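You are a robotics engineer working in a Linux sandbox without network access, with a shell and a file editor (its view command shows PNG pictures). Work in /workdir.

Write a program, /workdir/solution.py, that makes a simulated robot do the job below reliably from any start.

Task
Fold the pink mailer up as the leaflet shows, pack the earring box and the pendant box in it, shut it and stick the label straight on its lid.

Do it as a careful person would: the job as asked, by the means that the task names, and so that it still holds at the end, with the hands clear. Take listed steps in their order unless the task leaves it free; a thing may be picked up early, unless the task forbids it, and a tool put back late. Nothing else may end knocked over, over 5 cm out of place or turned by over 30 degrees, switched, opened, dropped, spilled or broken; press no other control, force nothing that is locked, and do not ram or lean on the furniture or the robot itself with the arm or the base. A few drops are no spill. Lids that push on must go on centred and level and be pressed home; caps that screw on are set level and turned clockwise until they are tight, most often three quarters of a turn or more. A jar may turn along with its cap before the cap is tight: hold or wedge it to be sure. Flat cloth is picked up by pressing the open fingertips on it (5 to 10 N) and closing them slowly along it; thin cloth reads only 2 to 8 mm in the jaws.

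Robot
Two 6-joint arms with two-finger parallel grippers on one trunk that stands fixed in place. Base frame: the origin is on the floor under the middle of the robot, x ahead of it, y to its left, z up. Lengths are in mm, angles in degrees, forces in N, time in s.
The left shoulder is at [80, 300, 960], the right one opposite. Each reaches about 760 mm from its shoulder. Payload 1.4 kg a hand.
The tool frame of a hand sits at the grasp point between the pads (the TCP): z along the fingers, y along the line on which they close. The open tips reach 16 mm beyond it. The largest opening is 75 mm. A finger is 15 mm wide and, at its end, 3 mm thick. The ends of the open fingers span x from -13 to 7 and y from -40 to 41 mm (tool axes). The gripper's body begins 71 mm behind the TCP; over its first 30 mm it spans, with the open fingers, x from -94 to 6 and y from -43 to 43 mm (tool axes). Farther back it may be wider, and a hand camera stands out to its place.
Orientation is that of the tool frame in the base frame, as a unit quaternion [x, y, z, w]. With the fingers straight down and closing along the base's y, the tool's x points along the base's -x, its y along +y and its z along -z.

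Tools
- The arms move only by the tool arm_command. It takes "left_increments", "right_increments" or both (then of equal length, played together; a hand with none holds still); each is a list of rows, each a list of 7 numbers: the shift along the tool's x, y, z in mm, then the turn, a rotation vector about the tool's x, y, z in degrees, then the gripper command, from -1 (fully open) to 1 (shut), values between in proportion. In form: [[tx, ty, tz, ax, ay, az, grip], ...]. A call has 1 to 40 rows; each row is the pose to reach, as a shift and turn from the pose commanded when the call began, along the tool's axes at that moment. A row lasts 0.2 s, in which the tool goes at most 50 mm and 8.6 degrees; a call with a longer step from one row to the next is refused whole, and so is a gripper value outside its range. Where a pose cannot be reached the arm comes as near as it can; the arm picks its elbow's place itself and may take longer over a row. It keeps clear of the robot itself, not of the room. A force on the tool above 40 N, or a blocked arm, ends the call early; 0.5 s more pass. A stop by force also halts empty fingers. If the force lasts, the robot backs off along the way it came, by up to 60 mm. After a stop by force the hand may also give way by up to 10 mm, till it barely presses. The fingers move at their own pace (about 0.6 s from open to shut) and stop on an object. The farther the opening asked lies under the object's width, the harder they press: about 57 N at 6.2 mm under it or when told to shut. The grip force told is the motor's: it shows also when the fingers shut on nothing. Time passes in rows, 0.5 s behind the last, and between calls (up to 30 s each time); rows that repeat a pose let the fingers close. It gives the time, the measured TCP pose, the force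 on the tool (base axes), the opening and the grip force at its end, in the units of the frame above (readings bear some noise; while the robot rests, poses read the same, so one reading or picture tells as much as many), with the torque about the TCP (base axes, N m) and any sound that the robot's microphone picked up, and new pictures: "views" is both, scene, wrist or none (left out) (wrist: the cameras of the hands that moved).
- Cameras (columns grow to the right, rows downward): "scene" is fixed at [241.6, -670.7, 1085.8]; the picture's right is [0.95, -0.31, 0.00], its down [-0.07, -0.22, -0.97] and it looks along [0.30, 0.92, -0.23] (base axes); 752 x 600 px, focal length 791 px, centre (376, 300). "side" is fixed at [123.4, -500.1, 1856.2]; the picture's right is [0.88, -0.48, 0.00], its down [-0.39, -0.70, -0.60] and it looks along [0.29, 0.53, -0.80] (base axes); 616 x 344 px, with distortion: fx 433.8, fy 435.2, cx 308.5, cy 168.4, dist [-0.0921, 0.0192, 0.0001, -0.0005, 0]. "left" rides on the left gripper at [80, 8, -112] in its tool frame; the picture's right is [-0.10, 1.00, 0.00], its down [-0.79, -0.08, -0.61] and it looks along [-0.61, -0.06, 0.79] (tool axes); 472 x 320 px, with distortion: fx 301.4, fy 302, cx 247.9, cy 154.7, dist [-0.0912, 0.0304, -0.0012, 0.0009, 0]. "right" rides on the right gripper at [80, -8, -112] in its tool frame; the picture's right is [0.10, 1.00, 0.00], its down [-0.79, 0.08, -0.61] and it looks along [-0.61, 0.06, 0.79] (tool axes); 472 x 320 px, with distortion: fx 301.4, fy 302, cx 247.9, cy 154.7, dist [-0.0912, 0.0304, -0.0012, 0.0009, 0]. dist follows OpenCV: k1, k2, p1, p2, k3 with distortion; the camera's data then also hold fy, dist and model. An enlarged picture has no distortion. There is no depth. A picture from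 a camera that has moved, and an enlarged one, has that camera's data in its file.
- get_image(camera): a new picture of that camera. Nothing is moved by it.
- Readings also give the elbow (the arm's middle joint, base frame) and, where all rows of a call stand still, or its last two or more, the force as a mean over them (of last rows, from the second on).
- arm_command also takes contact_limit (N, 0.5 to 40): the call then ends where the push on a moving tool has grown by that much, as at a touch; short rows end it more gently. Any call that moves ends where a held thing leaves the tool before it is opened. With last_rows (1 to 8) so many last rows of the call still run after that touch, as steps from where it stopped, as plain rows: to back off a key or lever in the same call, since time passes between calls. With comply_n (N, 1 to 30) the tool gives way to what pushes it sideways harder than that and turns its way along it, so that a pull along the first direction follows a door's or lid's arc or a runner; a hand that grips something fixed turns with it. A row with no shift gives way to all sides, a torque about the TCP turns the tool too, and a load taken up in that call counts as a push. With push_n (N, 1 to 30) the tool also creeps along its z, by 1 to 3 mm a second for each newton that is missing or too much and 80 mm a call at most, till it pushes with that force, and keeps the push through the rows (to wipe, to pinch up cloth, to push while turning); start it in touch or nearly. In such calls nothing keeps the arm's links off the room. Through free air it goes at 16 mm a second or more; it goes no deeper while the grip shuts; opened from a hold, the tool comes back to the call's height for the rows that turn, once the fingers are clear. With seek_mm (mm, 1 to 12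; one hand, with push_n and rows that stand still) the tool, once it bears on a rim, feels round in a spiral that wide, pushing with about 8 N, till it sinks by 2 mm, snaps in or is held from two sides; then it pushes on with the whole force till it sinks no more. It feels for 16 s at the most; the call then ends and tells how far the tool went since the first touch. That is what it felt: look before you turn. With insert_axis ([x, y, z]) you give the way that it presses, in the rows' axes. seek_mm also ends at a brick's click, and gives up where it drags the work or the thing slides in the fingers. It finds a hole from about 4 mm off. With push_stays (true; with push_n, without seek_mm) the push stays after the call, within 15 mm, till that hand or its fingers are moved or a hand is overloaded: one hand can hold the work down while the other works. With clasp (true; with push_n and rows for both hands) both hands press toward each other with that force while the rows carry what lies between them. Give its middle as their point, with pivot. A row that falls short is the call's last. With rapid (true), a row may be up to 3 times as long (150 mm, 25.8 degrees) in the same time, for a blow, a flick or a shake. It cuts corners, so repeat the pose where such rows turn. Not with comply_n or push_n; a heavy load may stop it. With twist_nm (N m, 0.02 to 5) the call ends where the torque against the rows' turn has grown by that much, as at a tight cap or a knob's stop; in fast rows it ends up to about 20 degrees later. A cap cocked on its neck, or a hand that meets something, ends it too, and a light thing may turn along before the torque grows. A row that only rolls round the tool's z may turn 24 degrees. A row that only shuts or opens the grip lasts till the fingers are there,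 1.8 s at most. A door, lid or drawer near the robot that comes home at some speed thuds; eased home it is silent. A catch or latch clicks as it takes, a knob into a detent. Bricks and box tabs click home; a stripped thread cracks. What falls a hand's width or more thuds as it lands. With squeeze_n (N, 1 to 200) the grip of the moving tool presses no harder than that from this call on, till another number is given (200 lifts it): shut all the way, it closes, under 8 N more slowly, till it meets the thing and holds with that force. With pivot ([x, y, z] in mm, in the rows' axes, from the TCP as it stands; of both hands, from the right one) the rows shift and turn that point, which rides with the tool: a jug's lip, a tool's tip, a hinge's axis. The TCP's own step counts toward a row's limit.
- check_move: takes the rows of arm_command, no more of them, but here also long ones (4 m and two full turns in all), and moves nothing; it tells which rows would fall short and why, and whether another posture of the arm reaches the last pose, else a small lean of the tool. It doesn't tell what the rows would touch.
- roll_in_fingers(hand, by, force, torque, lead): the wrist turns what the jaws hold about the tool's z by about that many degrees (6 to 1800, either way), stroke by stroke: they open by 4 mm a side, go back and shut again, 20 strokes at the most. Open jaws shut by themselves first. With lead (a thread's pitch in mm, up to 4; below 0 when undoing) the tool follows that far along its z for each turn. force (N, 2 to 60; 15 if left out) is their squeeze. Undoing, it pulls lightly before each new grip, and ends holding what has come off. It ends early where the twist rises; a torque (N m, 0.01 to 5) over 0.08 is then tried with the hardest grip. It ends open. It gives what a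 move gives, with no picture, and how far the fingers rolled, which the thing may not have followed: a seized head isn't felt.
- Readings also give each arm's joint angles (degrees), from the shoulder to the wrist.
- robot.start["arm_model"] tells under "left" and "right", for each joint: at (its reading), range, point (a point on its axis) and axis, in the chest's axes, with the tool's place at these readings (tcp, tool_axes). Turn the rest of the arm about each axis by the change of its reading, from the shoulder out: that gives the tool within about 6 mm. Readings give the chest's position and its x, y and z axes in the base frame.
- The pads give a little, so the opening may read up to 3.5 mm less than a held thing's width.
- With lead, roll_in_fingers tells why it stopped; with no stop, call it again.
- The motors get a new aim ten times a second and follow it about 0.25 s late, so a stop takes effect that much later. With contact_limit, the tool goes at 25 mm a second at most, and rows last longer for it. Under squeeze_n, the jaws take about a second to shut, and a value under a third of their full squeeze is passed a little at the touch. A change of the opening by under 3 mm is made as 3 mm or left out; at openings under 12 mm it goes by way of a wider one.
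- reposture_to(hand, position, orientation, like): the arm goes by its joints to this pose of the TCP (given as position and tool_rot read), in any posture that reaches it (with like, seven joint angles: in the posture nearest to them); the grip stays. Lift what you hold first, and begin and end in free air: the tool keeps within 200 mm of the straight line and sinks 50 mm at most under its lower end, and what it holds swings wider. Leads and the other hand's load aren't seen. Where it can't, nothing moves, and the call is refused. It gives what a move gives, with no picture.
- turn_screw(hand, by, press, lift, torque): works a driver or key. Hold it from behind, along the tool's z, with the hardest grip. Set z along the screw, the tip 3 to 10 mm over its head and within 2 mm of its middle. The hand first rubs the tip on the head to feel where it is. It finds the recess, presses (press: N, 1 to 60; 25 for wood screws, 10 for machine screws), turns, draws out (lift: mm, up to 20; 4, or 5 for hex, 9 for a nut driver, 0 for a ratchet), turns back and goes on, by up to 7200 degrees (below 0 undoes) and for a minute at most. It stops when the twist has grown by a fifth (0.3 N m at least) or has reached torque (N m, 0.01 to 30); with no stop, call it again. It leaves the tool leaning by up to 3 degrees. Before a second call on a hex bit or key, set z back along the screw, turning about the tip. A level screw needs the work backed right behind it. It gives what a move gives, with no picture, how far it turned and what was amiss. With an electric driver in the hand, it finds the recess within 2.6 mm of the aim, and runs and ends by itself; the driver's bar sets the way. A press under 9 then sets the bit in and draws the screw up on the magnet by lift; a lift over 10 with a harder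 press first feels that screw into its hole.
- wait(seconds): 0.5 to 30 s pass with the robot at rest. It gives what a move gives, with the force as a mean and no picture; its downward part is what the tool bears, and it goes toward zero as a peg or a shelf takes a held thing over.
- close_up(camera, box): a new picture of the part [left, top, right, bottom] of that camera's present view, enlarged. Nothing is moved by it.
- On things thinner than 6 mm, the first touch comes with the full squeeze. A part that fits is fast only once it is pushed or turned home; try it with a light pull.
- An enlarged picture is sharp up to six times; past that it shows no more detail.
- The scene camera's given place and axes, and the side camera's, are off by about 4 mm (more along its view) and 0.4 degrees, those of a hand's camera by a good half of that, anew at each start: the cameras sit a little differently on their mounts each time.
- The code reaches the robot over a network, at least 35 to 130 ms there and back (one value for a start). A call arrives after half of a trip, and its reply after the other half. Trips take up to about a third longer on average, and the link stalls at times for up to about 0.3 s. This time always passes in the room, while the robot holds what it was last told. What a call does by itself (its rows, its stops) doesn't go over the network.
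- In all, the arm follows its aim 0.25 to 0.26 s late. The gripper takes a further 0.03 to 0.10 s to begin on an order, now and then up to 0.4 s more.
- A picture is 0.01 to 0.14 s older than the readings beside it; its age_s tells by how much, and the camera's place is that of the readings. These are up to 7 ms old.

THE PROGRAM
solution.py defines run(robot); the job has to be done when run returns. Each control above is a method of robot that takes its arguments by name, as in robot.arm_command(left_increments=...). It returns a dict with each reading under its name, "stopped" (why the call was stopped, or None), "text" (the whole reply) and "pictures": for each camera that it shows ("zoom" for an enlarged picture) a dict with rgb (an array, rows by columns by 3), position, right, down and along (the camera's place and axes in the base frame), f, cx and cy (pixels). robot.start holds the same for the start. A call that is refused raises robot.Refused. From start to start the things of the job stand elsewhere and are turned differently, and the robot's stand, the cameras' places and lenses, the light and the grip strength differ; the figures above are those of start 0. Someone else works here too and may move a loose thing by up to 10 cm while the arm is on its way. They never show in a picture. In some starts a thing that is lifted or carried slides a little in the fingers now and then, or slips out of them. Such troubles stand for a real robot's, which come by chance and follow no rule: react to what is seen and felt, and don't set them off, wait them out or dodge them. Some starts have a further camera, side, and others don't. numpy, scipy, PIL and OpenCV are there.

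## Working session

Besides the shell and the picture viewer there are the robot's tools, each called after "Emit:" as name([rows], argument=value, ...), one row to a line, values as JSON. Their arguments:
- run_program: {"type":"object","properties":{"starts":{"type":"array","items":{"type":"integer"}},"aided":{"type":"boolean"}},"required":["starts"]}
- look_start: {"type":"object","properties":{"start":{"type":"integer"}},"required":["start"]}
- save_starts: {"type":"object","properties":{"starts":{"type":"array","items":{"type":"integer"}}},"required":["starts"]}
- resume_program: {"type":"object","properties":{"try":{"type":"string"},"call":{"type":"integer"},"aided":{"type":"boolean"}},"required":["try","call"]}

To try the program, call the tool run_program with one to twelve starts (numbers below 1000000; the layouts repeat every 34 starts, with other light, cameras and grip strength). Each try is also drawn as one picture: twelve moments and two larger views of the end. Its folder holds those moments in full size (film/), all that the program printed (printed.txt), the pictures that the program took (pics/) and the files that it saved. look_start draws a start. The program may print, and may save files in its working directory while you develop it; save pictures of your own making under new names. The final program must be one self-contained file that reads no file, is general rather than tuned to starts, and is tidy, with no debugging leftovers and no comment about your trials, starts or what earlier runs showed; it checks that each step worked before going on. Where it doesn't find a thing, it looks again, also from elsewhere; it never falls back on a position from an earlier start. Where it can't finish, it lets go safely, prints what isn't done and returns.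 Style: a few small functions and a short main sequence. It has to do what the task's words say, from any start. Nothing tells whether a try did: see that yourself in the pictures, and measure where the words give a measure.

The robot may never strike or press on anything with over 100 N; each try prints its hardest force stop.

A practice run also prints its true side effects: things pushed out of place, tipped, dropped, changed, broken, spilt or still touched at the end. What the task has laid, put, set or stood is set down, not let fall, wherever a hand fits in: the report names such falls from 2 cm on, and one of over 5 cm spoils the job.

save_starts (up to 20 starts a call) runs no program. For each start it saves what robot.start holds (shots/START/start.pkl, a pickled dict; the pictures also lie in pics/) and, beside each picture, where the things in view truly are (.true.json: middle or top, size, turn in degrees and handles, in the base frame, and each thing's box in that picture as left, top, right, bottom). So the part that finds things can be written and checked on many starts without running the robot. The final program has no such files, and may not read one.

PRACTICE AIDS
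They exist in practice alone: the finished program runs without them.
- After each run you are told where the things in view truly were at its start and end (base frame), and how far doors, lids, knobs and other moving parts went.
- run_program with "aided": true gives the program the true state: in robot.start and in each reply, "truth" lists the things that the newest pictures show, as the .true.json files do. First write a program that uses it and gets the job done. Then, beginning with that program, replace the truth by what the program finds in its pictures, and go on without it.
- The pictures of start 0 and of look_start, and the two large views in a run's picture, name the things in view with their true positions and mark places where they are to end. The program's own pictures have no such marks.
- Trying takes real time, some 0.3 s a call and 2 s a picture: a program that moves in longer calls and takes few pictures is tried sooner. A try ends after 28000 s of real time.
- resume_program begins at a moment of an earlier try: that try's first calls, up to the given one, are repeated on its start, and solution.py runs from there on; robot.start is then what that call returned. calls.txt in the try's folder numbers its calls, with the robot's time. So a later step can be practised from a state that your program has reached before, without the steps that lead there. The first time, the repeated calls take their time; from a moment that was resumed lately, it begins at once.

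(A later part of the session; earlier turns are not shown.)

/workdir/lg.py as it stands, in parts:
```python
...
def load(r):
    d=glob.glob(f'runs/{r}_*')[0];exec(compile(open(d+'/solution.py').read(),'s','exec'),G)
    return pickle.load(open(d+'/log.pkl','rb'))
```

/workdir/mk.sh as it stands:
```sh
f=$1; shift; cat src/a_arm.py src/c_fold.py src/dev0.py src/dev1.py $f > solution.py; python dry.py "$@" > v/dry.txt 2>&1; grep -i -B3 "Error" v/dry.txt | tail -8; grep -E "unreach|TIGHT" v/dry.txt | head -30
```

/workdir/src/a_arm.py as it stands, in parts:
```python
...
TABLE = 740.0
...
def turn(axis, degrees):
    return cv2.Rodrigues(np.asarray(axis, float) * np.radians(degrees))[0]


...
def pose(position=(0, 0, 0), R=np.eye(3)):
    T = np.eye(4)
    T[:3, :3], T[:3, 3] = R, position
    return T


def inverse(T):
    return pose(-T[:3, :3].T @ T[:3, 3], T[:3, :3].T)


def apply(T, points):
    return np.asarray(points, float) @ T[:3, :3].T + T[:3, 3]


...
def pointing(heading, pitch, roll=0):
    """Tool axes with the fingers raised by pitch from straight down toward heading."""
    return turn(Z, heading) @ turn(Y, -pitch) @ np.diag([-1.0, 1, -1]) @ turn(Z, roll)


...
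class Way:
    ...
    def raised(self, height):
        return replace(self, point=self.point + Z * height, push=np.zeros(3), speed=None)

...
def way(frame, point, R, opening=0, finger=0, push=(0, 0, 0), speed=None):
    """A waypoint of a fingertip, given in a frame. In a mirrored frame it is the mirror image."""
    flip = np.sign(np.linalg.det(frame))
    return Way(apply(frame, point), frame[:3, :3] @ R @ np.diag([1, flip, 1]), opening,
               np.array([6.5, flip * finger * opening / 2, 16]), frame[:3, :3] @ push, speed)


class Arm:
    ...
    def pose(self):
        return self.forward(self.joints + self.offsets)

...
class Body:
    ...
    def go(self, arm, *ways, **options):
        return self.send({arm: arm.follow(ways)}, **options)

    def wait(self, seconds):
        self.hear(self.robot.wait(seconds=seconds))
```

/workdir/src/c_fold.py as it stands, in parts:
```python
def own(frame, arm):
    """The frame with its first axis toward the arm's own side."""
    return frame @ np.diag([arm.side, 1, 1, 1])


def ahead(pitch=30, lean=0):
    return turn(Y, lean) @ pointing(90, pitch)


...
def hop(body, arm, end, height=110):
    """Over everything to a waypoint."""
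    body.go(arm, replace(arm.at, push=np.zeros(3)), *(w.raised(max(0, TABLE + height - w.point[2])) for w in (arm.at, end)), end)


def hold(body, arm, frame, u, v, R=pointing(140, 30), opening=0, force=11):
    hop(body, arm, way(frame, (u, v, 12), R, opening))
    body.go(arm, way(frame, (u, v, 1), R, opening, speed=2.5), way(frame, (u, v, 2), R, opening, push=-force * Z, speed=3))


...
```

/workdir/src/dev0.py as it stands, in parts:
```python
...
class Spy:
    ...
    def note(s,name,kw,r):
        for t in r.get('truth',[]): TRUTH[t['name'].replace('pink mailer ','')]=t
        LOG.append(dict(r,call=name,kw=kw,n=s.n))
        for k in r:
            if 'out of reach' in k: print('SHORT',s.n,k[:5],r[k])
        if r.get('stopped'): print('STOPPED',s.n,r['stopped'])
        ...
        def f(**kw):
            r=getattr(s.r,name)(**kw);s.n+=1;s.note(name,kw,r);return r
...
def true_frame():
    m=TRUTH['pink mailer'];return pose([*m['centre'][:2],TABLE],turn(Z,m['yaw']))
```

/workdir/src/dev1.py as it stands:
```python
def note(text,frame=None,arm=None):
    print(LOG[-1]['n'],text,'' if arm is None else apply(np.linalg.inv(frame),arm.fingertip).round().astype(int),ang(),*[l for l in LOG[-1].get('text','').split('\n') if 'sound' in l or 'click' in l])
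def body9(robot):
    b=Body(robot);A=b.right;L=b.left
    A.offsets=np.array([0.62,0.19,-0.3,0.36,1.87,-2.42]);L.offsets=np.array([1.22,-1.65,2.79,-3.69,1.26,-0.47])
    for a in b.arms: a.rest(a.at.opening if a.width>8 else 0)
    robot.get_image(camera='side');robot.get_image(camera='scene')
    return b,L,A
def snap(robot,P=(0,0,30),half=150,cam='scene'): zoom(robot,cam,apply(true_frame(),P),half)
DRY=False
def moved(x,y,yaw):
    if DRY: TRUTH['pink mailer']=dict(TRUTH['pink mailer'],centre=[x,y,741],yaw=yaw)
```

Emit:
run_program(starts=[9], aided=true)

```text
start 9: the program ran to its end; ended at 334 s after 167 calls; force stops 0; side effects: none; picture: runs/027_start9/film.png
truly, at the start (base frame, mm): pink mailer middle [398.0, 17.0, 741.0], turned -76.0 degrees; earring box middle [448.0, 272.0, 749.0], turned 8.0 degrees; pink mailer inside top [402.0, 18.0, 742.0], turned -76.0 degrees; pendant box middle [369.0, 354.0, 749.0], turned 118.0 degrees; label middle [578.0, -217.0, 802.0], turned -81.0 degrees; black clay slug middle [435.0, -420.0, 747.0], turned -90.0 degrees; white clay slug middle [435.0, -485.0, 747.0], turned -90.0 degrees; pink mailer left inner wall middle [355.0, 183.0, 741.0], turned to -0.0 degrees (shut 90.0, open 0.0); pink mailer left front ear middle [297.0, 95.0, 741.0], turned to -0.0 degrees (shut 90.0, open 0.0); pink mailer left wall top middle [363.0, 154.0, 741.0], turned to -0.0 degrees (shut 90.0, open 0.0); pink mailer left outer wall middle [370.0, 124.0, 741.0], turned to -0.0 degrees (shut 90.0, open 0.0); purple clay slug middle [505.0, -425.0, 747.0], turned -90.0 degrees; pink clay slug middle [505.0, -490.0, 747.0], turned -90.0 degrees; pink mailer left back ear middle [449.0, 134.0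, 741.0], turned to 0.0 degrees (shut 90.0, open 0.0); pink mailer front wall middle [321.0, -3.0, 741.0], turned to 0.0 degrees (shut 90.0, open 0.0); daisy clay bead middle [435.0, 370.0, 748.0], turned -90.0 degrees
truly, at the end (base frame, mm): pink mailer middle [398.0, 20.0, 741.0], turned -76.0 degrees; earring box middle [448.0, 272.0, 749.0], turned 8.0 degrees; pink mailer inside top [402.0, 21.0, 742.0], turned -76.0 degrees; pendant box middle [369.0, 354.0, 749.0], turned 118.0 degrees; label middle [578.0, -217.0, 802.0], turned -81.0 degrees; pink mailer right inner wall middle [439.0, -147.0, 741.0], turned to -0.0 degrees (shut 90.0, open 0.0); pink mailer right wall top middle [432.0, -117.0, 741.0], turned to -0.0 degrees (shut 90.0, open 0.0); pink mailer left inner wall middle [358.0, 187.0, 741.0], turned to -0.0 degrees (shut 90.0, open 0.0); pink mailer left wall top middle [365.0, 158.0, 741.0], turned to -0.0 degrees (shut 90.0, open 0.0); pink mailer right outer wall middle [424.0, -86.0, 741.0], turned to 0.0 degrees (shut 90.0, open 0.0); pink mailer left outer wall middle [372.0, 127.0, 741.0], turned to 0.1 degrees (shut 90.0, open 0.0); pink mailer right front ear middle [346.0, -96.0, 741.0], turned to 0.1 degrees (shut 90.0, open 0.0); pink mailer right back ear middle [498.0, -59.0, 741.0], turned to 0.7 degrees (shut 90.0, open 0.0); pink mailer left front ear middle [298.0, 100.0, 741.0], turned to -0.0 degrees (shut 90.0, open 0.0); pink mailer left back ear middle [451.0, 137.0, 741.0], turned to 0.0 degrees (shut 90.0, open 0.0); label stand middle [580.0, -217.0, 771.0], turned -81.0 degrees
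truly, parts that move: pink mailer left inner wall turns from 90 (shut) to 0 (open) degrees: -0 at the start, -0 to -0 on the way, -0 at the end; pink mailer left front ear turns from 90 (shut) to 0 (open) degrees: -0 at the start, -0 to -0 on the way, -0 at the end; pink mailer left wall top turns from 90 (shut) to 0 (open) degrees: -0 at the start, -0 to -0 on the way, -0 at the end; pink mailer left outer wall turns from 90 (shut) to 0 (open) degrees: -0 at the start, -0 to 0.1 on the way, 0.1 at the end; pink mailer left back ear turns from 90 (shut) to 0 (open) degrees: 0 at the start, 0 to 8.4 on the way, 0 at the end; pink mailer front wall turns from 90 (shut) to 0 (open) degrees: 0 at the start, 0 to 0 on the way, -0 at the end; pink mailer right inner wall turns from 90 (shut) to 0 (open) degrees: -0 at the start, -0 to -0 on the way, -0 at the end; pink mailer right wall top turns from 90 (shut) to 0 (open) degrees: -0 at the start, -0 to -0 on the way, -0 at the end
r pad+5 -0.0(33,2.8>27,7)  2.6(44,0.6>44,4)  3.6(44,1.2>44,5)
r pad+14  3.0(45,0.6>44,4) -0.0(24,3.4>21,8) -0.0(12,3.3>8,12)
r pad+25  0.8(44,1.4>44,4)  0.6(44,1.9>44,4)  1.8(43,1.5>42,4)
r h135p45  2.3(48,1.1>48,3)  3.4(47,1.5>47,4)  2.2(46,1.0>45,5)
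r h160p33 -0.0(47,1.4>29,7) -0.0(48,1.3>22,8) -0.0(47,1.4>9,11)
r cl-8 -0.0(46,1.3>25,10)  1.9(46,0.4>46,4)  3.0(44,1.3>44,5)
84   M397,21,741,-75,0 rBE1
l pad+5  0.1(32,4.0>23,14)  8.4(42,0.5>41,8)  8.1(39,0.6>39,8)
l pad+14  1.2(42,0.7>28,16)  0.5(41,0.7>27,16)  0.5(13,13.5>8,26)
l pad+25  1.1(42,0.8>33,17)  1.1(41,1.3>28,17)  0.9(40,1.7>15,24)
l h135p45  0.9(56,-0.0>30,18)  0.9(53,0.2>24,22)  0.9(51,0.3>11,29)
l h160p33  0.2(33,5.2>30,17) -0.0(28,7.1>23,21)  0.0(17,12.6>13,25)
l cl-8  0.0(29,4.8>24,13)  8.0(43,0.4>42,7) -0.0(41,1.8>3,19)
165   M398,20,741,-76,0 rBE1
```

```bash
cd /workdir && cat > e10.py <<'E'
def main(robot):
    b,L,A=body9(robot);S=lambda a:own(true_frame(),a)
    def park(a,v=0): hop(b,a,way(S(a),(190,v,120),ahead(30,0)))
    r=47.1
    def trial(arm,name,R,op,F,first):
        H=S(arm)@pose((78.4,75,0))
        w=lambda p,**k:way(H,p,R,op,finger=fing,**k)
        fing=np.sign((R@Y)[0]) if op else 0
        if first: hop(b,arm,w((r+9,0,10)),50)
        b.go(arm,w((r+9,0,3),speed=5),w((r+8,0,-1),push=-3.5*Z,speed=2.5),w((r-2,0,-1),push=(-F-2.5,0,-3.5),speed=2),w((r-2,0,-1),push=(-F-2.5,0,-3.5),speed=2))
        p=apply(np.linalg.inv(H),arm.fingertip)
        b.go(arm,w((r-2,0,1),push=(-F,0,0),speed=1),w((r-3,0,10),push=(-F,0,0.7),speed=2),views='wrist')
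        q=apply(np.linalg.inv(H),arm.fingertip);a=TRUTH[arm.name+' back ear']['now']
        b.go(arm,w((r+9,0,10),speed=5))
        return '%4.1f(%.0f,%.1f>%.0f,%.0f)'%(a,p[0],p[2],q[0],q[2])
    def lever(arm,N,first):
        H=S(arm)@pose((78.4,75,0))
        if first: hop(b,arm,way(H,(r+7-35,0,10),ahead(25),70),50)
        b.go(arm,way(H,(r+7-35,0,3),ahead(25),70,speed=5),way(H,(r+7-35,0,0),ahead(25),70,push=-2*N*Z,speed=2.5),way(H,(r-29,0,0),ahead(25),58,push=-2*N*Z,speed=1.5))
        p=apply(np.linalg.inv(H),arm.fingertip);w1=arm.width
        b.go(arm,way(H,(r-58,0,0),ahead(25),58,finger=-1,push=-1.4*N*Z,speed=2),*[way(H,(r-58+k,0,0),ahead(25,-2.7*k),58-k,finger=-1,push=-1.4*N*Z,speed=2) for k in (1,2,3,4)],views='wrist')
        q=apply(np.linalg.inv(H),apply(arm.pose,(6.5,arm.side*arm.width/2,16)));a=TRUTH[arm.name+' back ear']['now'];w2=arm.width
        b.go(arm,way(H,(r-54,0,4),ahead(25,-8),54,finger=-1,speed=4),way(H,(r+7-35,0,12),ahead(25),70,speed=5),views='wrist')
        return '%4.1f(%.0f,%.1f w%.0f>%.0f,%.0f w%.0f)'%(a,p[0]+w1/2,p[2],w1,q[0],q[2],w2)
    V=[('pad+3',ahead(25,3),60,3),('pad+10',ahead(25,10),40,3),('h135p45',pointing(135,45),0,3),('cl-8',ahead(25,-8),0,3)]
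    park(A)
    for arm,other in((A,L),(L,A)):
        park(other,75)
        print(arm.name[0],'lever',*[lever(arm,N,N==3) for N in (3,4,5,7)]);note('')
        park(arm,75);hold(b,other,S(other),62,70,pointing(150,35),force=13)
        for name,R,op,F in V:
            print(arm.name[0],name,*[trial(arm,name,R,op,F+k,k==-1) for k in (-1,0,1.5,3)])
        note('')
    park(A);park(L)
E
sh mk.sh e10.py 9; python lay.py | cut -c1-110
```

```text
TIGHT l:main388/park/hop joint 7
TIGHT l:main392/trial armsCmd 31
0 [469.0, 100.0] -128.0 edge 340.0 bead y 470.0 label [582.0, -185.0] -103.0
1 [444.0, -70.0] -95.0 edge None bead y None label [622.0, -351.0] -125.0
2 [392.0, -14.0] -72.0 edge 240.0 bead y 270.0 label [527.0, -309.0] -105.0
3 [428.0, -49.0] 23.0 edge None bead y None label [373.0, -309.0] -104.0
4 [448.0, 54.0] -114.0 edge None bead y None label [626.0, -235.0] -111.0
5 [402.0, 154.0] -75.0 edge None bead y None label [558.0, -187.0] -103.0
6 [308.0, -19.0] -110.0 edge None bead y None label [444.0, -318.0] -65.0
7 [464.0, -86.0] 37.0 edge None bead y None label [545.0, -273.0] -64.0
8 [508.0, 132.0] -155.0 edge 240.0 bead y 470.0 label [323.0, -62.0] -106.0
9 [398.0, 17.0] -76.0 edge 290.0 bead y 370.0 label [578.0, -217.0] -81.0
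10 [488.0, -50.0] 144.0 edge None bead y None label [454.0, -340.0] -111.0
11 [320.0, 170.0] -108.0 edge None bead y None label [464.0, -223.0] -109.0
12 [510.0, -37.0] 47.0 edge None bead y None label [596.0, -252.0] -85.0
13 [394.0, -25.0] -111.0 edge 240.0 bead y 370.0 label [367.0, -281.0] -91.0
14 [488.0, -34.0] -51.0 edge None bead y None label [584.0, -318.0] -128.0
15 [452.0, 169.0] -106.0 edge 240.0 bead y 420.0 label [505.0, -232.0] -98.0
16 [325.0, -59.0] -91.0 edge None bead y None label [462.0, -241.0] -122.0
17 [463.0, -6.0] -114.0 edge None bead y None label [552.0, -367.0] -62.0
18 [473.0, 115.0] -93.0 edge None bead y None label [506.0, -230.0] -72.0
19 [355.0, -110.0] -64.0 edge 240.0 bead y 270.0 label [557.0, -379.0] -116.0
20 [470.0, -91.0] -108.0 edge 340.0 bead y 270.0 label [522.0, -400.0] -92.0
21 [347.0, 28.0] -65.0 edge None bead y None label [499.0, -162.0] -113.0
22 [457.0, 38.0] -114.0 edge None bead y None label [646.0, -229.0] -114.0
23 [297.0, -32.0] -77.0 edge None bead y None label [532.0, -274.0] -51.0
24 [486.0, -43.0] 42.0 edge 190.0 bead y 320.0 label [465.0, -301.0] -50.0
25 [483.0, 71.0] -99.0 edge 340.0 bead y 370.0 label [470.0, -285.0] -112.0
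26 [485.0, -81.0] -76.0 edge None bead y None label [456.0, -356.0] -87.0
27 [403.0, 132.0] -57.0 edge None bead y None label [577.0, -230.0] -109.0
28 [392.0, -101.0] -83.0 edge 240.0 bead y 270.0 label [464.0, -368.0] -80.0
29 [480.0, 143.0] -84.0 edge 390.0 bead y 420.0 label [713.0, -234.0] -120.0
30 [523.0, -67.0] 62.0 edge None bead y None label [315.0, -288.0] -97.0
31 [380.0, 211.0] -128.0 edge None bead y None label [553.0, -107.0] -121.0
32 [452.0, 23.0] -75.0 edge 290.0 bead y 420.0 label [621.0, -153.0] -105.0
33 [355.0, -1.0] -83.0 edge None bead y None label [467.0, -319.0] -57.0
['label', 'daisy clay bead', 'white clay bead', 'pen finial', 'black clay slug', 'pen barrel', 'white clay slu
```

Emit:
run_program(starts=[9], aided=true)

```text
start 9: the program ran to its end; ended at 406 s after 143 calls; force stops 1, the hardest at 40 N; side effects: none; picture: runs/028_start9/film.png
truly, at the start (base frame, mm): pink mailer middle [398.0, 17.0, 741.0], turned -76.0 degrees; earring box middle [448.0, 272.0, 749.0], turned 8.0 degrees; pink mailer inside top [402.0, 18.0, 742.0], turned -76.0 degrees; pendant box middle [369.0, 354.0, 749.0], turned 118.0 degrees; label middle [578.0, -217.0, 802.0], turned -81.0 degrees; black clay slug middle [435.0, -420.0, 747.0], turned -90.0 degrees; white clay slug middle [435.0, -485.0, 747.0], turned -90.0 degrees; pink mailer left inner wall middle [355.0, 183.0, 741.0], turned to -0.0 degrees (shut 90.0, open 0.0); pink mailer left front ear middle [297.0, 95.0, 741.0], turned to -0.0 degrees (shut 90.0, open 0.0); pink mailer left wall top middle [363.0, 154.0, 741.0], turned to -0.0 degrees (shut 90.0, open 0.0); pink mailer left outer wall middle [370.0, 124.0, 741.0], turned to -0.0 degrees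 (shut 90.0, open 0.0); purple clay slug middle [505.0, -425.0, 747.0], turned -90.0 degrees; pink clay slug middle [505.0, -490.0, 747.0], turned -90.0 degrees; pink mailer left back ear middle [449.0, 134.0, 741.0], turned to 0.0 degrees (shut 90.0, open 0.0); pink mailer front wall middle [321.0, -3.0, 741.0], turned to 0.0 degrees (shut 90.0, open 0.0); daisy clay bead middle [435.0, 370.0, 748.0], turned -90.0 degrees
truly, at the end (base frame, mm): pink mailer middle [453.0, 17.0, 741.0], turned -77.0 degrees; earring box middle [444.0, 328.0, 749.0], turned 11.0 degrees; pink mailer inside top [457.0, 18.0, 742.0], turned -77.0 degrees; pendant box middle [365.0, 392.0, 749.0], turned 98.0 degrees; label middle [578.0, -217.0, 802.0], turned -81.0 degrees; pink mailer right inner wall middle [492.0, -150.0, 741.0], turned to 0.0 degrees (shut 90.0, open 0.0); pink mailer right wall top middle [485.0, -120.0, 741.0], turned to 0.1 degrees (shut 90.0, open 0.0); pink mailer left inner wall middle [414.0, 185.0, 741.0], turned to 0.1 degrees (shut 90.0, open 0.0); pink mailer left wall top middle [421.0, 155.0, 741.0], turned to 0.1 degrees (shut 90.0, open 0.0); label stand middle [580.0, -217.0, 771.0], turned -81.0 degrees; pink mailer right outer wall middle [478.0, -90.0, 741.0], turned to 0.0 degrees (shut 90.0, open 0.0); pink mailer left outer wall middle [428.0, 124.0, 741.0], turned to -0.0 degrees (shut 90.0, open 0.0); pink mailer right front ear middle [400.0, -99.0, 741.0], turned to 0.1 degrees (shut 90.0, open 0.0); pink mailer right back ear middle [552.0, -63.0, 742.0], turned to 1.9 degrees (shut 90.0, open 0.0); pink mailer left back ear middle [506.0, 132.0, 746.0], turned to 13.5 degrees (shut 90.0, open 0.0); pink mailer left front ear middle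 [354.0, 97.0, 741.0], turned to 0.0 degrees (shut 90.0, open 0.0)
truly, parts that move: pink mailer left inner wall turns from 90 (shut) to 0 (open) degrees: -0 at the start, -0 to 0.1 on the way, 0.1 at the end; pink mailer left front ear turns from 90 (shut) to 0 (open) degrees: -0 at the start, -0 to -0 on the way, 0 at the end; pink mailer left wall top turns from 90 (shut) to 0 (open) degrees: -0 at the start, -0 to 0.2 on the way, 0.1 at the end; pink mailer left outer wall turns from 90 (shut) to 0 (open) degrees: -0 at the start, -0 to 0.2 on the way, -0 at the end; pink mailer left back ear turns from 90 (shut) to 0 (open) degrees: 0 at the start, 0 to 33.6 on the way, 13.5 at the end; pink mailer front wall turns from 90 (shut) to 0 (open) degrees: 0 at the start, 0 to 0.1 on the way, 0.1 at the end; pink mailer right inner wall turns from 90 (shut) to 0 (open) degrees: -0 at the start, -0 to 0.1 on the way, 0 at the end; pink mailer right wall top turns from 90 (shut) to 0 (open) degrees: -0 at the start, -0 to 0.1 on the way, 0.1 at the end
r lever  0.9(47,0.2 w59>-66,1 w55)  0.9(47,0.4 w59>-65,1 w55)  1.1(48,-1.0 w59>-63,1 w54) 13.4(47,-0.4 w60>-61,1 w54)
17   M378,140,741,-79,0 lBE1
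r pad+3  4.3(43,-0.1>43,6)  5.2(42,-0.1>42,6)  5.7(40,0.6>40,8) 13.2(40,0.6>37,13)
r pad+10  4.1(44,0.8>44,6)  4.8(42,0.6>43,7)  2.5(41,0.8>42,6) 10.1(39,1.2>39,11)
r h135p45  0.1(47,0.1>37,9)  0.2(45,-0.4>28,12)  0.2(45,0.6>43,5)  4.8(43,0.1>43,7)
r cl-8  4.7(45,-0.0>46,8) 12.9(44,-0.2>44,13) 15.4(43,0.8>42,15) 15.8(43,0.0>42,14)
72   M384,146,741,-70,0 lBE1 rBE2
STOPPED 76 stopped in row 11 (left hand): the force on the tool passed its limit at 40 N (the readings are from after the stop); the commanded pose is now the measured one
l lever  1.3(53,7.1 w58>-14,-1 w58)  1.2(45,-1.7 w58>-68,0 w54) 12.6(44,-1.4 w59>-68,1 w55) 14.0(46,-1.9 w60>-60,1 w55)
86   M439,17,741,-67,0 rBE2
l pad+3  0.2(43,-0.5>34,15)  9.1(40,-0.7>40,7)  0.0(38,-0.4>17,19) -0.0(37,-0.5>8,20)
l pad+10  1.2(41,-0.8>33,15) 12.4(40,-0.9>39,9)  1.2(38,-0.2>14,24) 14.9(37,-0.3>35,11)
l h135p45  3.3(54,-2.0>33,18) 13.1(52,-2.2>39,11) 20.5(52,-1.9>37,14) 33.6(42,-1.2>32,21)
l cl-8 21.3(45,-0.4>43,8) 25.3(43,-0.2>41,10) 25.8(43,-0.6>40,11) 32.5(42,-0.6>37,15)
141   M454,16,741,-77,0 lBE14 rBE2
```

View /workdir/v/lay.png

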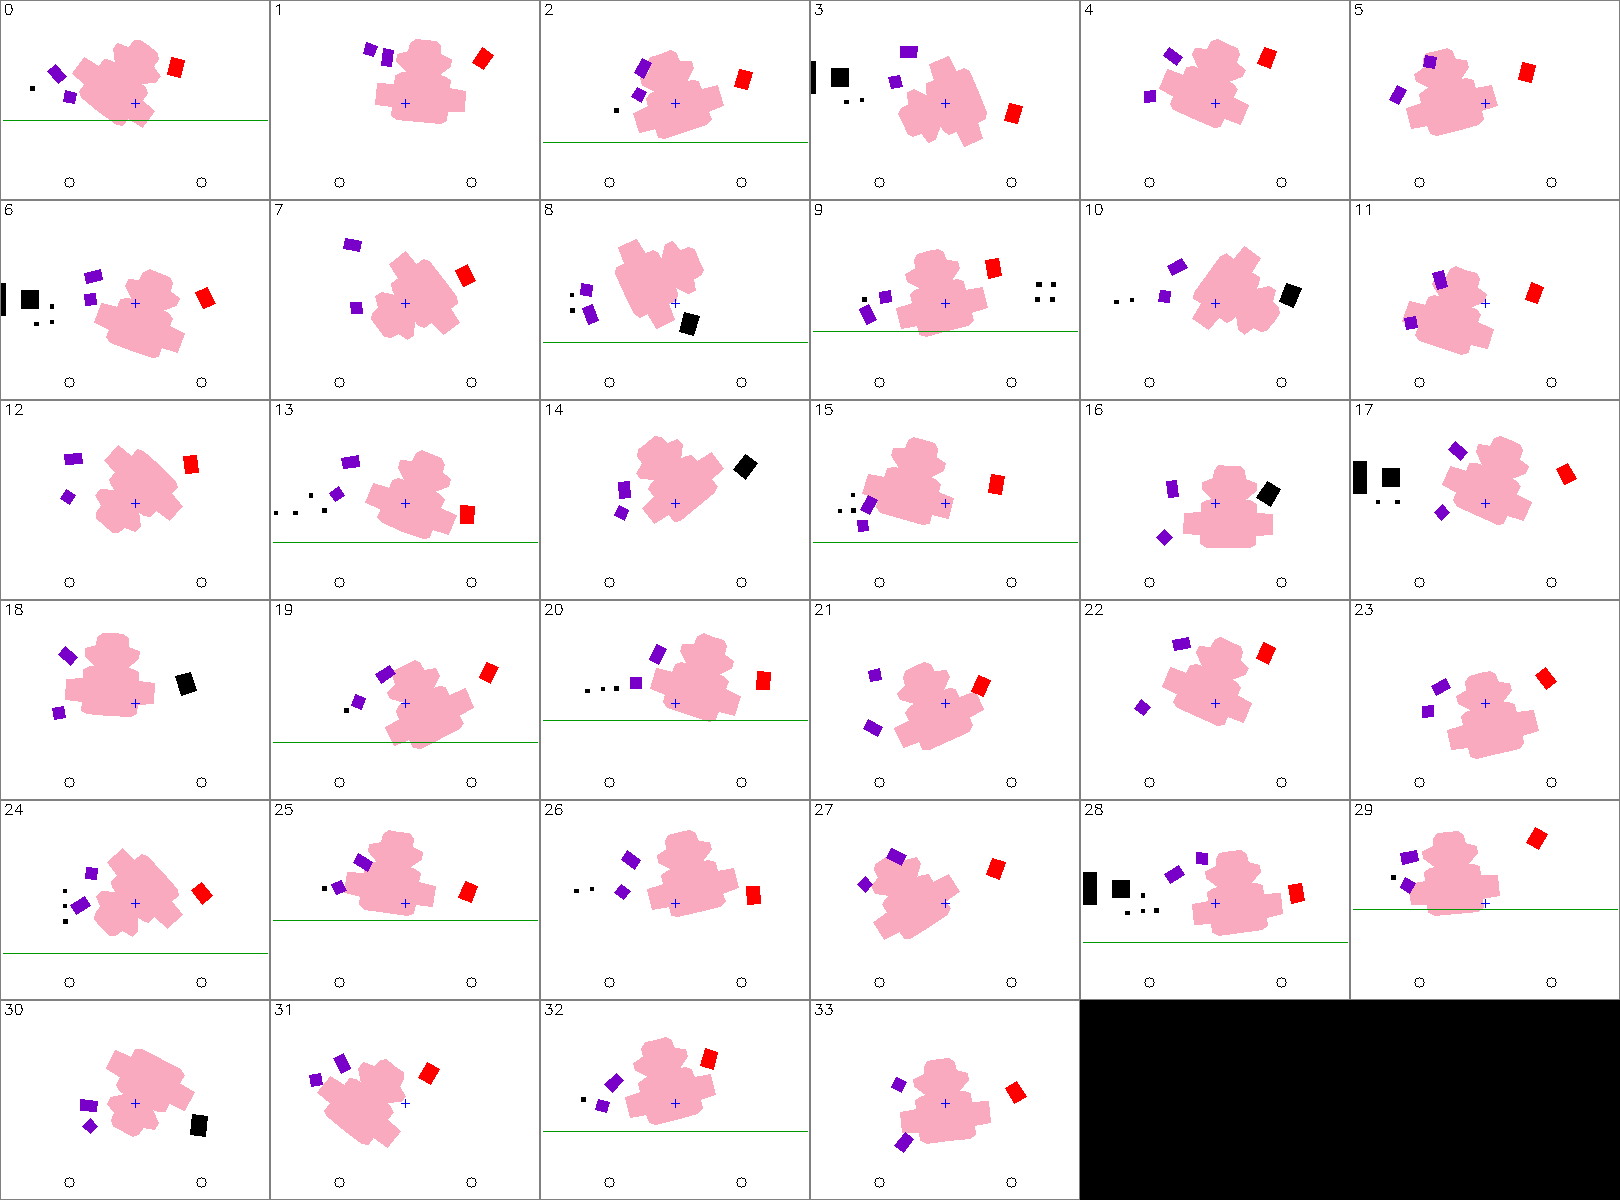

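```bash
cd /workdir && cp src/c_fold.py old/c_fold_1.py && cat > src/c_fold.py <<'E'


INNER, OUTER = 1, -1


def own(frame, arm):
    """The frame with its first axis toward the arm's own side."""
    return frame @ np.diag([arm.side, 1, 1, 1])


def ahead(pitch=30, lean=0):
    return turn(Y, lean) @ pointing(90, pitch)


def spoke(angle):
    return np.array([np.cos(np.radians(angle)), 0, np.sin(np.radians(angle))])


def rise(body, arm, height=110):
    body.go(arm, replace(arm.at, push=np.zeros(3)), arm.at.raised(max(0, TABLE + height - arm.at.point[2])))


def hop(body, arm, end, height=110):
    """Over everything to a waypoint."""
    body.go(arm, replace(arm.at, push=np.zeros(3)), *(w.raised(max(0, TABLE + height - w.point[2])) for w in (arm.at, end)), end)


def hold(body, arm, frame, u, v, R=pointing(140, 30), opening=45, force=11):
    hop(body, arm, way(frame, (u, v, 12), R, opening))
    body.go(arm, way(frame, (u, v, 1), R, opening, speed=2.5), way(frame, (u, v, 1), R, opening, push=-force * Z, speed=3))


def lever(body, arm, hinge, radius, pitch=25, force=12):
    """Lifts a flat flap: one fingertip stands behind its crease, the other grips its edge, and the hand rocks."""
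    hold(body, arm, hinge, radius - 29, 0, ahead(pitch), 74, force)
    body.go(arm, way(hinge, (radius - 32, 0, 0), ahead(pitch), 61, push=-force * Z, speed=1.5))
    note('gripped %.1f' % arm.width, hinge, arm)
    body.go(arm, *(way(hinge, (radius - 62.5 + k, 0, 0), ahead(pitch, -9 * k), 61 - k, INNER, -0.75 * force * Z, speed=3) for k in range(5)))
    note('levered %.1f' % arm.width, hinge, arm)
    body.go(arm, way(hinge, (radius - 58.5, 0, 3), ahead(pitch, -36), 72, INNER, speed=3))


def pry(body, arm, hinge, radius, pitch=30):
    """Lifts a flat flap by the friction of a fingertip on its edge. The flap lies along the first axis of hinge."""
    R = ahead(pitch, -8)
    hop(body, arm, way(hinge, (radius + 11, 0, 10), R))
    body.go(arm, way(hinge, (radius + 10, 0, -1), R, speed=2.5), way(hinge, (radius + 10, 0, -1), R, push=-3.5 * Z, speed=2.5),
            *[way(hinge, (radius - 2, 0, -1), R, push=(-7, 0, -3.5), speed=2)] * 2)
    body.go(arm, *(way(hinge, (radius - 2) * spoke(a), R, push=-4.5 * spoke(a) + min(a / 15, 0.7) * spoke(a + 90), speed=3) for a in range(1, 55, 9)))
    note('pried', hinge, arm)
    body.go(arm, way(hinge, (radius + 16) * spoke(46), R, speed=6))


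def scoop(body, arm, hinge, radius, angle, pitch=30):
    R = ahead(pitch, 15)
    hop(body, arm, way(hinge, (radius + 16, 0, 8), R), 70)
    body.go(arm, way(hinge, (radius + 12, 0, 1), R, speed=2.5), way(hinge, (radius - 8, 0, 1), R, push=-2 * X, speed=4))
    note('under', hinge, arm)
    body.go(arm, *(way(hinge, (radius - 12) * spoke(a), ahead(pitch, 22), push=-np.clip(3.5 - a / 20, 0, 2) * spoke(a) + spoke(a + 90), speed=6)
                   for a in np.linspace(10, angle, int(angle / 15))))
    note('swept', hinge, arm)


def crease(body, arm, hinge, radius, seconds, pitch=30):
    scoop(body, arm, hinge, radius, 160, pitch)
    R = ahead(pitch, 18)
    body.go(arm, way(hinge, (16 - radius, 0, 4), R, push=-6 * Z, speed=3))
    body.wait(seconds)
    body.go(arm, *(way(hinge, (radius - 8) * spoke(a), R, speed=8) for a in (150, 120, 90)), way(hinge, (radius + 10) * spoke(65), R, speed=8))
    note('creased', hinge, arm)


def pinch_ear(body, arm, frame):
    R = pointing(180, 35)

    def at(u, v, opening, speed=8):
        return way(frame, (u, v, 25), R, opening, finger=-1, speed=speed)
    hop(body, arm, at(114, -68, 50, None))
    body.go(arm, at(112, -45, 50), at(100, -25, 50), at(80, -18, 42), at(62, -22, 34))
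    note('ear round', frame, arm)
    body.go(arm, at(52, -36, 18), at(50, -51, 0))
    body.wait(2)
    note('ear pinched %.1f' % arm.width, frame, arm)
    body.go(arm, at(56, -30, 26), at(75, -20, 42), at(100, -25, 50))
    rise(body, arm)
    note('ear free', frame, arm)


def back_ear(frame, angle, pitch, point, opening, lean=0, **more):
    return way(frame, np.array([77.5, 51, 1]) + turn(X, angle) @ (0, *point), ahead(pitch, lean), opening, **more)


def raise_back(body, first, second, frame):
    for arm, point, angles, pitch in ((first, (25, 14), (0, 48), 8), (second, (16, 24), (48, 92), -42)):
        side = own(frame, arm)
        start = back_ear(side, angles[0], pitch + angles[0], point, 34)
        hop(body, arm, replace(start, point=start.point + Z * 40 - frame[:3, 1] * 20))
        body.go(arm, start, *[replace(start, opening=0, speed=4)] * 5)
        note('ear held %.1f' % arm.width, side, arm)
        if arm is second:
            body.go(first, replace(first.at, opening=34, speed=5))
            body.go(first, replace(first.at, point=first.at.point + Z * 70 - frame[:3, 1] * 50, speed=None))
            hop(body, first, way(own(frame, first), (215, 0, 100), ahead(40, 22)))
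        body.go(arm, *(back_ear(side, a, pitch + a, point, 0, speed=5) for a in np.linspace(*angles, 5)[1:]))
        note('back up', side, arm)


def tilt(body, arm, frame, angle, force=0):
    """Rocks the pinched mailer about its bottom edge on the arm's side."""
    edge = pose(apply(own(frame, arm), (81, 0, 0)))
    motion = edge @ pose(R=turn(frame[:3, 1], angle * arm.side)) @ inverse(edge)
    body.go(arm, replace(arm.at, point=apply(motion, arm.at.point), R=motion[:3, :3] @ arm.at.R, push=-force * Z, speed=3))


def roll_side(body, arm, holder, mailer):
    frame = own(mailer, arm)

    def at(u, z, lean, opening, speed=6, **more):
        return way(frame, (80.8 + u, 0, z), ahead(40, lean), opening, INNER, speed=speed, **more)
    hop(body, arm, at(138, 8, 22, 0, None))
    tilt(body, holder, mailer, 8, 3)
    note('tilted')
    body.go(arm, at(108, 8, 22, 0))
    tilt(body, holder, mailer, -8, 9)
    for step in ((104, 14, 22, 0), (90, 43, 22, 0), (56, 77, 22, 0), (13, 92, 22, 25), (-30, 85, 22, 50), (-45, 62, 20, 50), (-41, 38, 10, 44), (-26, 20, 0, 28), (-10, 14, 0, 13)):
        body.go(arm, at(*step))
        note('roll', frame, arm)
    body.go(arm, *[at(-2.4, 14, 0, 0, 60)] * 8)
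    note('pinched %.1f' % arm.width, frame, arm)
E
cat > e9.py <<'E'
def main(robot):
    b,L,A=body9(robot);S=lambda a:own(true_frame(),a)
    def park(a,v=0): hop(b,a,way(S(a),(210,v,120),ahead(30,0)))
    def lift(arm,H,r,name,pitch):
        for k in range(3):
            lever(b,arm,S(arm)@H,r,pitch);rise(b,arm,70);robot.get_image(camera=arm.name)
            if TRUTH[name]['now']>7 or DRY: break
    park(A)
    M=true_frame();N=pose((425,20,TABLE),turn(Z,-90));R=pointing(60,20)
    hold(b,L,M,-30,30,R,70,8);b.go(L,way(N,(-30,30,1),R,70,push=(0,5,-8),speed=5),way(N,(-30,30,3),R,70,speed=5));moved(425,20,-90);note('drag')
    for arm,other in((L,A),(A,L)):
        H=pose((78.4,75,0));park(other);lift(arm,H,47.1,arm.name+' back ear',25)
        hop(b,arm,way(S(arm)@H,(65,0,70),ahead(30,15)),70)
        hold(b,other,S(other),55,22,pointing(150,35));crease(b,arm,S(arm)@H,47.1,.5)
    park(L,40);park(A,-40);robot.get_image(camera='side')
    H=pose((45,-51,0),turn(Z,-90))@np.diag([1,-1,1,1])
    lift(A,H,57.3,'front wall',30);hop(b,A,way(S(A)@H,(75,0,70),ahead(38,15)),70)
    hold(b,L,S(L),45,34,pointing(175,42),25);crease(b,A,S(A)@H,57.3,4,38)
    for arm,other in((A,L),(L,A)):
        park(arm,-40);hold(b,other,S(other),62,0,pointing(160,35))
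        pinch_ear(b,arm,S(arm))
    park(L);park(A);snap(robot);robot.get_image(camera='side')
    raise_back(b,L,A,true_frame());snap(robot)
    roll_side(b,L,A,true_frame());snap(robot)
E
sh mk.sh e9.py 9
```

```text
unreachable right [500. -47. 810.] [ 39.22  79.    14.3   86.36 132.84  31.11] 3.9196480605178685
unreachable right [500. -47. 810.] [ 39.22  79.    14.3   86.36 132.84  31.11] 3.9196480605176967
unreachable right [500. -47. 810.] [ 39.22  79.    14.3   86.36 132.84  31.11] 3.919648060518193
TIGHT l:main400/hold/hop joint 7
TIGHT r:main402/lift/rise joint 2
TIGHT r:main403/hop joint 2
```

```bash
cd /workdir && sed -i "s/' back ear',25)/' back ear',18)/" e9.py && sh mk.sh e9.py 9; python -c "
import pickle;s=pickle.load(open('shots/9/start.pkl','rb'));print(s['arm_model']['right']['range'],s['arm_model']['right']['at'])"; cat dry.py shape.py lg.py
```

```text
unreachable left [500.  87. 810.] [ 34.36  77.5   16.5   82.31 129.49  29.8 ] 37.52692834290254
unreachable left [500.  87. 810.] [ 34.36  77.5   16.5   82.31 129.49  29.8 ] 37.52692834290385
unreachable left [500.  87. 810.] [ 34.36  77.5   16.5   82.31 129.49  29.8 ] 37.52692834290288
unreachable right [500. -47. 740.] [ 38.32  80.05  28.7   75.65 129.05  34.22] 16.639806282683175
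unreachable right [500. -47. 743.] [ 37.82  79.23  28.7   76.47 129.12  33.7 ] 16.771404105413822
unreachable right [500. -47. 743.] [ 37.82  79.23  28.7   76.47 129.12  33.7 ] 16.771404105413552
unreachable right [500. -47. 810.] [ 37.84  71.79  28.7   78.95 129.17  33.44] 43.0956439177908
unreachable right [500. -47. 810.] [ 37.84  71.79  28.7   78.95 129.17  33.44] 43.095643917987196
unreachable right [500. -47. 810.] [ 37.84  71.79  28.7   78.95 129.17  33.44] 43.0956439179875
TIGHT l:main400/hold/hop joint 7
TIGHT l:main402/lift/rise joint 6
TIGHT l:main403/hop joint 6
TIGHT r:main403/hop joint 7
[[-148.0, 173.0], [-88.0, 118.0], [0.0, 0.0], [2.0, 175.0], [-88.0, 88.0], [2.0, 178.0], [-118.0, 118.0]] [-24.45, 6.04, 0.0, 97.39, 77.41, 90.23, -23.79]
import pickle,sys,json,glob,traceback,numpy as np,shape
src=open('solution.py').read().replace("pickle.dump(LOG,open('log.pkl','wb'))","pass");G={'__name__':'__main__'};exec(compile(src,'solution.py','exec'),G)
class Fake:
    Refused=RuntimeError
    def __init__(s,n):
        if ':' in n:
            r,k=n.split(':');L=pickle.load(open(glob.glob(f'runs/{r}_*/log.pkl')[0],'rb'));s.start=dict(L[0]);T=[]
            for l in L[:int(k)+1]: T+=l.get('truth',[]);s.start.update({a:b for a,b in l.items() if a!='pictures'})
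            s.start['truth']=T
        else:
            s.start=pickle.load(open(f'shots/{n}/start.pkl','rb'));s.start['truth']=sum([json.load(open(f'shots/{n}/pics/000_{c}.true.json'))['things'] for c in('scene','left','right','side')],[])
        s.r=dict(s.start,truth=[])
    def __getattr__(s,n): return lambda **k:dict(s.r)
W={};ARMS={};aim_for=G['Arm'].aim_for
def hooked(a,q,row):
    r=aim_for(a,q,row);ARMS[a.name]=a;a.k=getattr(a,'k',0)+1
    a.S=[shape.spheres(a,j,row.opening) for j in(q,r[:6]+a.offsets)]
    where=a.name[0]+':'+'/'.join(f'{f.name}' +(str(f.lineno) if f.name=='main' else '') for f in traceback.extract_stack() if f.filename=='solution.py' and f.name not in('run','go','follow'))
    o=ARMS.get('left' if a.name=='right' else 'right')
    v=[shape.gap(a.S[i],o.S[i]) if o else 999 for i in(0,1)]+[shape.platform(S[:-24]) for S in a.S]+[(a.S[0][shape.NF:,2]-a.S[0][shape.NF:,3]).min()-740,min((q-a.low).min(),(a.high-q).min())]
    W[where]=np.minimum(W.get(where,999),v);return r
def send(b,aims,**k):
    for a in aims: a.joints=a.goal-a.offsets;a.width=a.at.opening
    return True
G['Arm'].aim_for=hooked;G['Body'].send=send;G['Body'].hear=lambda *a:0
G['TRUTH'].update({n:{'now':50} for n in G['SHORT']});G['DRY']=True;G['note']=lambda *a:0
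for a in sys.argv[2:]: exec(a,G)
G['run'](Fake(sys.argv[1]))
for k,v in W.items():
    bad=[f'{n} {x:.0f}' for n,x,m in zip(('arms','armsCmd','plat','platCmd','table','joint'),v,(20,35,20,25,15,7)) if x<m]
    if bad: print('TIGHT',k,*bad)
import numpy as np,cv2
from scipy.spatial import cKDTree
def seg(a,b,r,step=12):
    n=int(np.linalg.norm(np.subtract(a,b))/step)+2
    return np.c_[np.linspace(a,b,n),np.full(n,r)]
def hand(w):
    S=[]
    for s in(1,-1):
        for z,x0,t in((14,-5,3),(5,-13,5),(-11,-29,7),(-28,-45,13),(-42,-65,19),(-56,-96,24)):
            S.append(seg((6.5-t/2,s*(w/2+t/2),z),(x0+t/2,s*(w/2+t/2),z),t/2,8))
    global NF;NF=sum(map(len,S))
    for y in(-31,-10,10,31): S.append(seg((-6,y,-77),(-86,y,-77),12))
    S+=[seg((-44,0,-100),(-44,0,-175),30),seg((0,0,-124),(85,0,-124),7),[[90,0,-122,14]]]
    return np.vstack(S)
def spheres(arm,q,w):
    T,P,A=arm.chain(q);H=hand(w);H[:,:3]=H[:,:3]@T[:3,:3].T+T[:3,3]
    c=T[:3,:3]@(-44,0,-166)+T[:3,3];d=c-P[3];d=A[4]*np.sign(A[4]@d)
    return np.vstack([H,seg(c,c+d*62,30),seg(c,P[3],30),seg(P[3]-A[3]*15,P[3]+A[3]*15,30),seg(P[3],P[2],30),seg(P[2],P[1],32)])
def gap(a,b):
    D=np.linalg.norm(a[:,None,:3]-b[:,:3],axis=2)-a[:,None,3]-b[:,3];return D.min()
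def platform(a):
    d=np.c_[a[:,0]-162,a[:,2]-860];return (np.linalg.norm(np.maximum(d,0),axis=1)+np.minimum(d.max(1),0)-a[:,3]).min()
if __name__=='__main__':
    from lg import *;from rect import proj
    L=load('019');l=[l for l in L if 'zoom' in l.get('pictures',{})][1];ims=[]
    for p,r in((L[0]['pictures']['side'],L[0]),(dict(L[0]['pictures']['scene'],rgb=cv2.imread(sorted(glob.glob('runs/019*/film/*'))[11])[...,::-1]),L[-2])):
        im=p['rgb'][...,::-1].copy();print(im.shape)
        for h,o in(('right',[0.62,0.19,-0.3,0.36,1.87,-2.42]),('left',[1.22,-1.65,2.79,-3.69,1.26,-0.47])):
            a=G['Arm'](h,L[0]);a.read(r);S=spheres(a,a.joints+o,a.width)
            for s,u in zip(S[::2],proj(p,S[::2,:3])):
                z=(s[:3]-p['position'])@p['along']
                if z>50 and abs(u).max()<3000: cv2.circle(im,tuple(u.astype(int)),int(s[3]*p['f']/z),(0,255,0) if h=='right' else (0,0,255))
        ims.append(cv2.resize(im,(600,im.shape[0]*600//im.shape[1])))
    cv2.imwrite('v/a.jpg',np.vstack(ims))
import pickle,glob,sys,numpy as np
G={'__name__':'__main__'}
def load(r):
    d=glob.glob(f'runs/{r}_*')[0];exec(compile(open(d+'/solution.py').read(),'s','exec'),G)
    return pickle.load(open(d+'/log.pkl','rb'))
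```

Emit:
run_program(starts=[9], aided=true)

```text
start 9: the program ran to its end; ended at 422 s after 148 calls; force stops 1, the hardest at 40 N; side effects: mailer is still touched; picture: runs/029_start9/film.png
truly, at the start (base frame, mm): pink mailer middle [398.0, 17.0, 741.0], turned -76.0 degrees; earring box middle [448.0, 272.0, 749.0], turned 8.0 degrees; pink mailer inside top [402.0, 18.0, 742.0], turned -76.0 degrees; pendant box middle [369.0, 354.0, 749.0], turned 118.0 degrees; label middle [578.0, -217.0, 802.0], turned -81.0 degrees; black clay slug middle [435.0, -420.0, 747.0], turned -90.0 degrees; white clay slug middle [435.0, -485.0, 747.0], turned -90.0 degrees; pink mailer left inner wall middle [355.0, 183.0, 741.0], turned to -0.0 degrees (shut 90.0, open 0.0); pink mailer left front ear middle [297.0, 95.0, 741.0], turned to -0.0 degrees (shut 90.0, open 0.0); pink mailer left wall top middle [363.0, 154.0, 741.0], turned to -0.0 degrees (shut 90.0, open 0.0); pink mailer left outer wall middle [370.0, 124.0, 741.0], turned to -0.0 degrees (shut 90.0, open 0.0); purple clay slug middle [505.0, -425.0, 747.0], turned -90.0 degrees; pink clay slug middle [505.0, -490.0, 747.0], turned -90.0 degrees; pink mailer left back ear middle [449.0, 134.0, 741.0], turned to 0.0 degrees (shut 90.0, open 0.0); pink mailer front wall middle [321.0, -3.0, 741.0], turned to 0.0 degrees (shut 90.0, open 0.0); daisy clay bead middle [435.0, 370.0, 748.0], turned -90.0 degrees
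truly, at the end (base frame, mm): pink mailer middle [485.0, 69.0, 741.0], turned -73.0 degrees; earring box middle [458.0, 301.0, 749.0], turned 17.0 degrees; pink mailer inside top [489.0, 71.0, 742.0], turned -73.0 degrees; pendant box middle [369.0, 354.0, 749.0], turned 118.0 degrees; label middle [578.0, -217.0, 802.0], turned -81.0 degrees; pink mailer right outer wall middle [516.0, -36.0, 741.0], turned to 0.1 degrees (shut 90.0, open 0.0); pink mailer left outer wall middle [453.0, 175.0, 741.0], turned to -0.0 degrees (shut 90.0, open 0.0); pink mailer right wall top middle [525.0, -66.0, 741.0], turned to 0.2 degrees (shut 90.0, open 0.0); pink mailer left wall top middle [444.0, 205.0, 741.0], turned to 0.1 degrees (shut 90.0, open 0.0); pink mailer right back ear middle [589.0, -4.0, 741.0], turned to 0.7 degrees (shut 90.0, open 0.0); pink mailer left front ear middle [381.0, 143.0, 741.0], turned to 0.7 degrees (shut 90.0, open 0.0); pink mailer left back ear middle [531.0, 188.0, 741.0], turned to 0.1 degrees (shut 90.0, open 0.0); pink mailer right inner wall middle [534.0, -95.0, 741.0], turned to 0.1 degrees (shut 90.0, open 0.0); pink mailer right front ear middle [439.0, -49.0, 741.0], turned to 0.6 degrees (shut 90.0, open 0.0); pink mailer left inner wall middle [436.0, 234.0, 741.0], turned to 0.1 degrees (shut 90.0, open 0.0); pink mailer back wall middle [562.0, 92.0, 741.0], turned to 0.0 degrees (shut 90.0, open 0.0)
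truly, parts that move: pink mailer left inner wall turns from 90 (shut) to 0 (open) degrees: -0 at the start, -0.1 to 0.1 on the way, 0.1 at the end; pink mailer left front ear turns from 90 (shut) to 0 (open) degrees: -0 at the start, -0 to 0.9 on the way, 0.7 at the end; pink mailer left wall top turns from 90 (shut) to 0 (open) degrees: -0 at the start, -0.1 to 0.2 on the way, 0.1 at the end; pink mailer left outer wall turns from 90 (shut) to 0 (open) degrees: -0 at the start, -0 to 0.6 on the way, -0 at the end; pink mailer left back ear turns from 90 (shut) to 0 (open) degrees: 0 at the start, 0 to 1.4 on the way, 0.1 at the end; pink mailer front wall turns from 90 (shut) to 0 (open) degrees: 0 at the start, 0 to 2.1 on the way, 0.3 at the end; pink mailer right inner wall turns from 90 (shut) to 0 (open) degrees: -0 at the start, -0 to 0.2 on the way, 0.1 at the end; pink mailer right wall top turns from 90 (shut) to 0 (open) degrees: -0 at the start, -0 to 1.3 on the way, 0.2 at the end
0.53  17.41 810.  ] [ 31.02  69.98  31.26  77.87  52.09 -72.9 ] 105.96082212054831
unreachable right [460.53  17.41 810.  ] [ 31.02  69.97  31.26  77.87  52.09 -72.9 ] 105.96240960348734
unreachable right [460.53  17.41 810.  ] [ 31.02  69.97  31.26  77.87  52.09 -72.9 ] 105.96241269066817
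97 under [70 -1 -1] M484,70,741,-74,0 lFE1 rFE1 lBE1
98 swept [-41  -2   4] M484,70,741,-74,0 lFE1 rFE1 lBE1 rBE1
101 creased [28  3 50] M484,70,741,-74,0 lFE1 rFE1 lBE1
106 ear round [ 61 -21  20] M485,70,741,-74,0 lFE1 rFE1 lBE1
108 ear pinched 0.0 [ 51 -52  10] M485,70,741,-74,0 lFE1 rFE1 lBE1
110 ear free [100 -27  96] M485,70,741,-74,0 lFE1 rFE1 lBE1
115 ear round [ 60 -19  28] M485,70,741,-74,0 lFE1 rFE1 rBE1
117 ear pinched 0.0 [ 51 -50  25] M485,70,741,-74,0 lFE1 rFE1 rBE1
119 ear free [101 -24 112] M485,70,741,-74,0 lFE1 rFE1 rBE1
125 ear held 0.0 [75 81 19] M485,70,741,-74,0 lBE1
126 back up [80 56 27] M484,70,741,-73,0 lFE1
unreachable right [529.31   2.08 850.  ] [31.88 67.3  28.7  73.82 91.62 15.87] 49.293982344761496
unreachable right [529.31   2.08 808.95] [31.88 71.41 28.7  71.5  91.63 15.86] 47.39467409961383
unreachable right [548.53   7.59 768.95] [31.37 75.67 28.7  66.63 91.58 15.36] 57.72155945912341
unreachable right [548.53   7.59 768.95] [31.37 75.67 28.7  66.63 91.58 15.36] 57.72150154467957
unreachable right [548.53   7.59 768.95] [31.37 75.67 28.7  66.63 91.58 15.36] 57.72150154467899
unreachable right [548.53   7.59 768.95] [31.37 75.67 28.7  66.63 91.58 15.36] 57.72150154467816
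unreachable right [548.53   7.59 768.95] [31.37 75.67 28.7  66.63 91.58 15.36] 57.72150154467858
unreachable right [548.53   7.59 768.95] [31.37 75.67 28.7  66.63 91.58 15.36] 57.72150154467992
128 ear held 0.0 [ 93 -13   5] M484,70,741,-73,0 rFE1 rBE1
unreachable right [543.53   6.16 767.08] [32.48 75.43 28.7  58.6  94.75 15.78] 14.030003070616154
132 back up [78 23  4] M485,70,741,-73,0 rFE1 rBE1
135 tilted  M485,70,741,-73,0 rFE1 rBE1
138 roll [182   5  19] M485,69,741,-73,0 rFE1 rBE1
139 roll [169   4  47] M485,69,741,-73,0 lFE1 rFE1 rBE1
140 roll [137   3  80] M485,69,741,-73,0 lFE1 rFE1 rBE1
141 roll [92  1 93] M485,69,741,-73,0 lFE1 rFE1 rBE1
142 roll [50  1 87] M485,69,741,-73,0 lFE1 rFE1 rBE1
143 roll [35  1 64] M485,69,741,-73,0 lFE1 rFE1 rBE1
144 roll [37  3 42] M485,69,741,-73,0 lFE1 rFE1 rBE1
145 roll [52  1 23] M485,69,741,-73,0 lFE1 rFE1 rBE1
146 roll [72  1 15] M485,69,741,-73,0 lFE1 rFE1 rBE1
147 pinched 0.0 [77  1 15] M485,69,741,-73,0 lFE1 rFE1 rBE1
```

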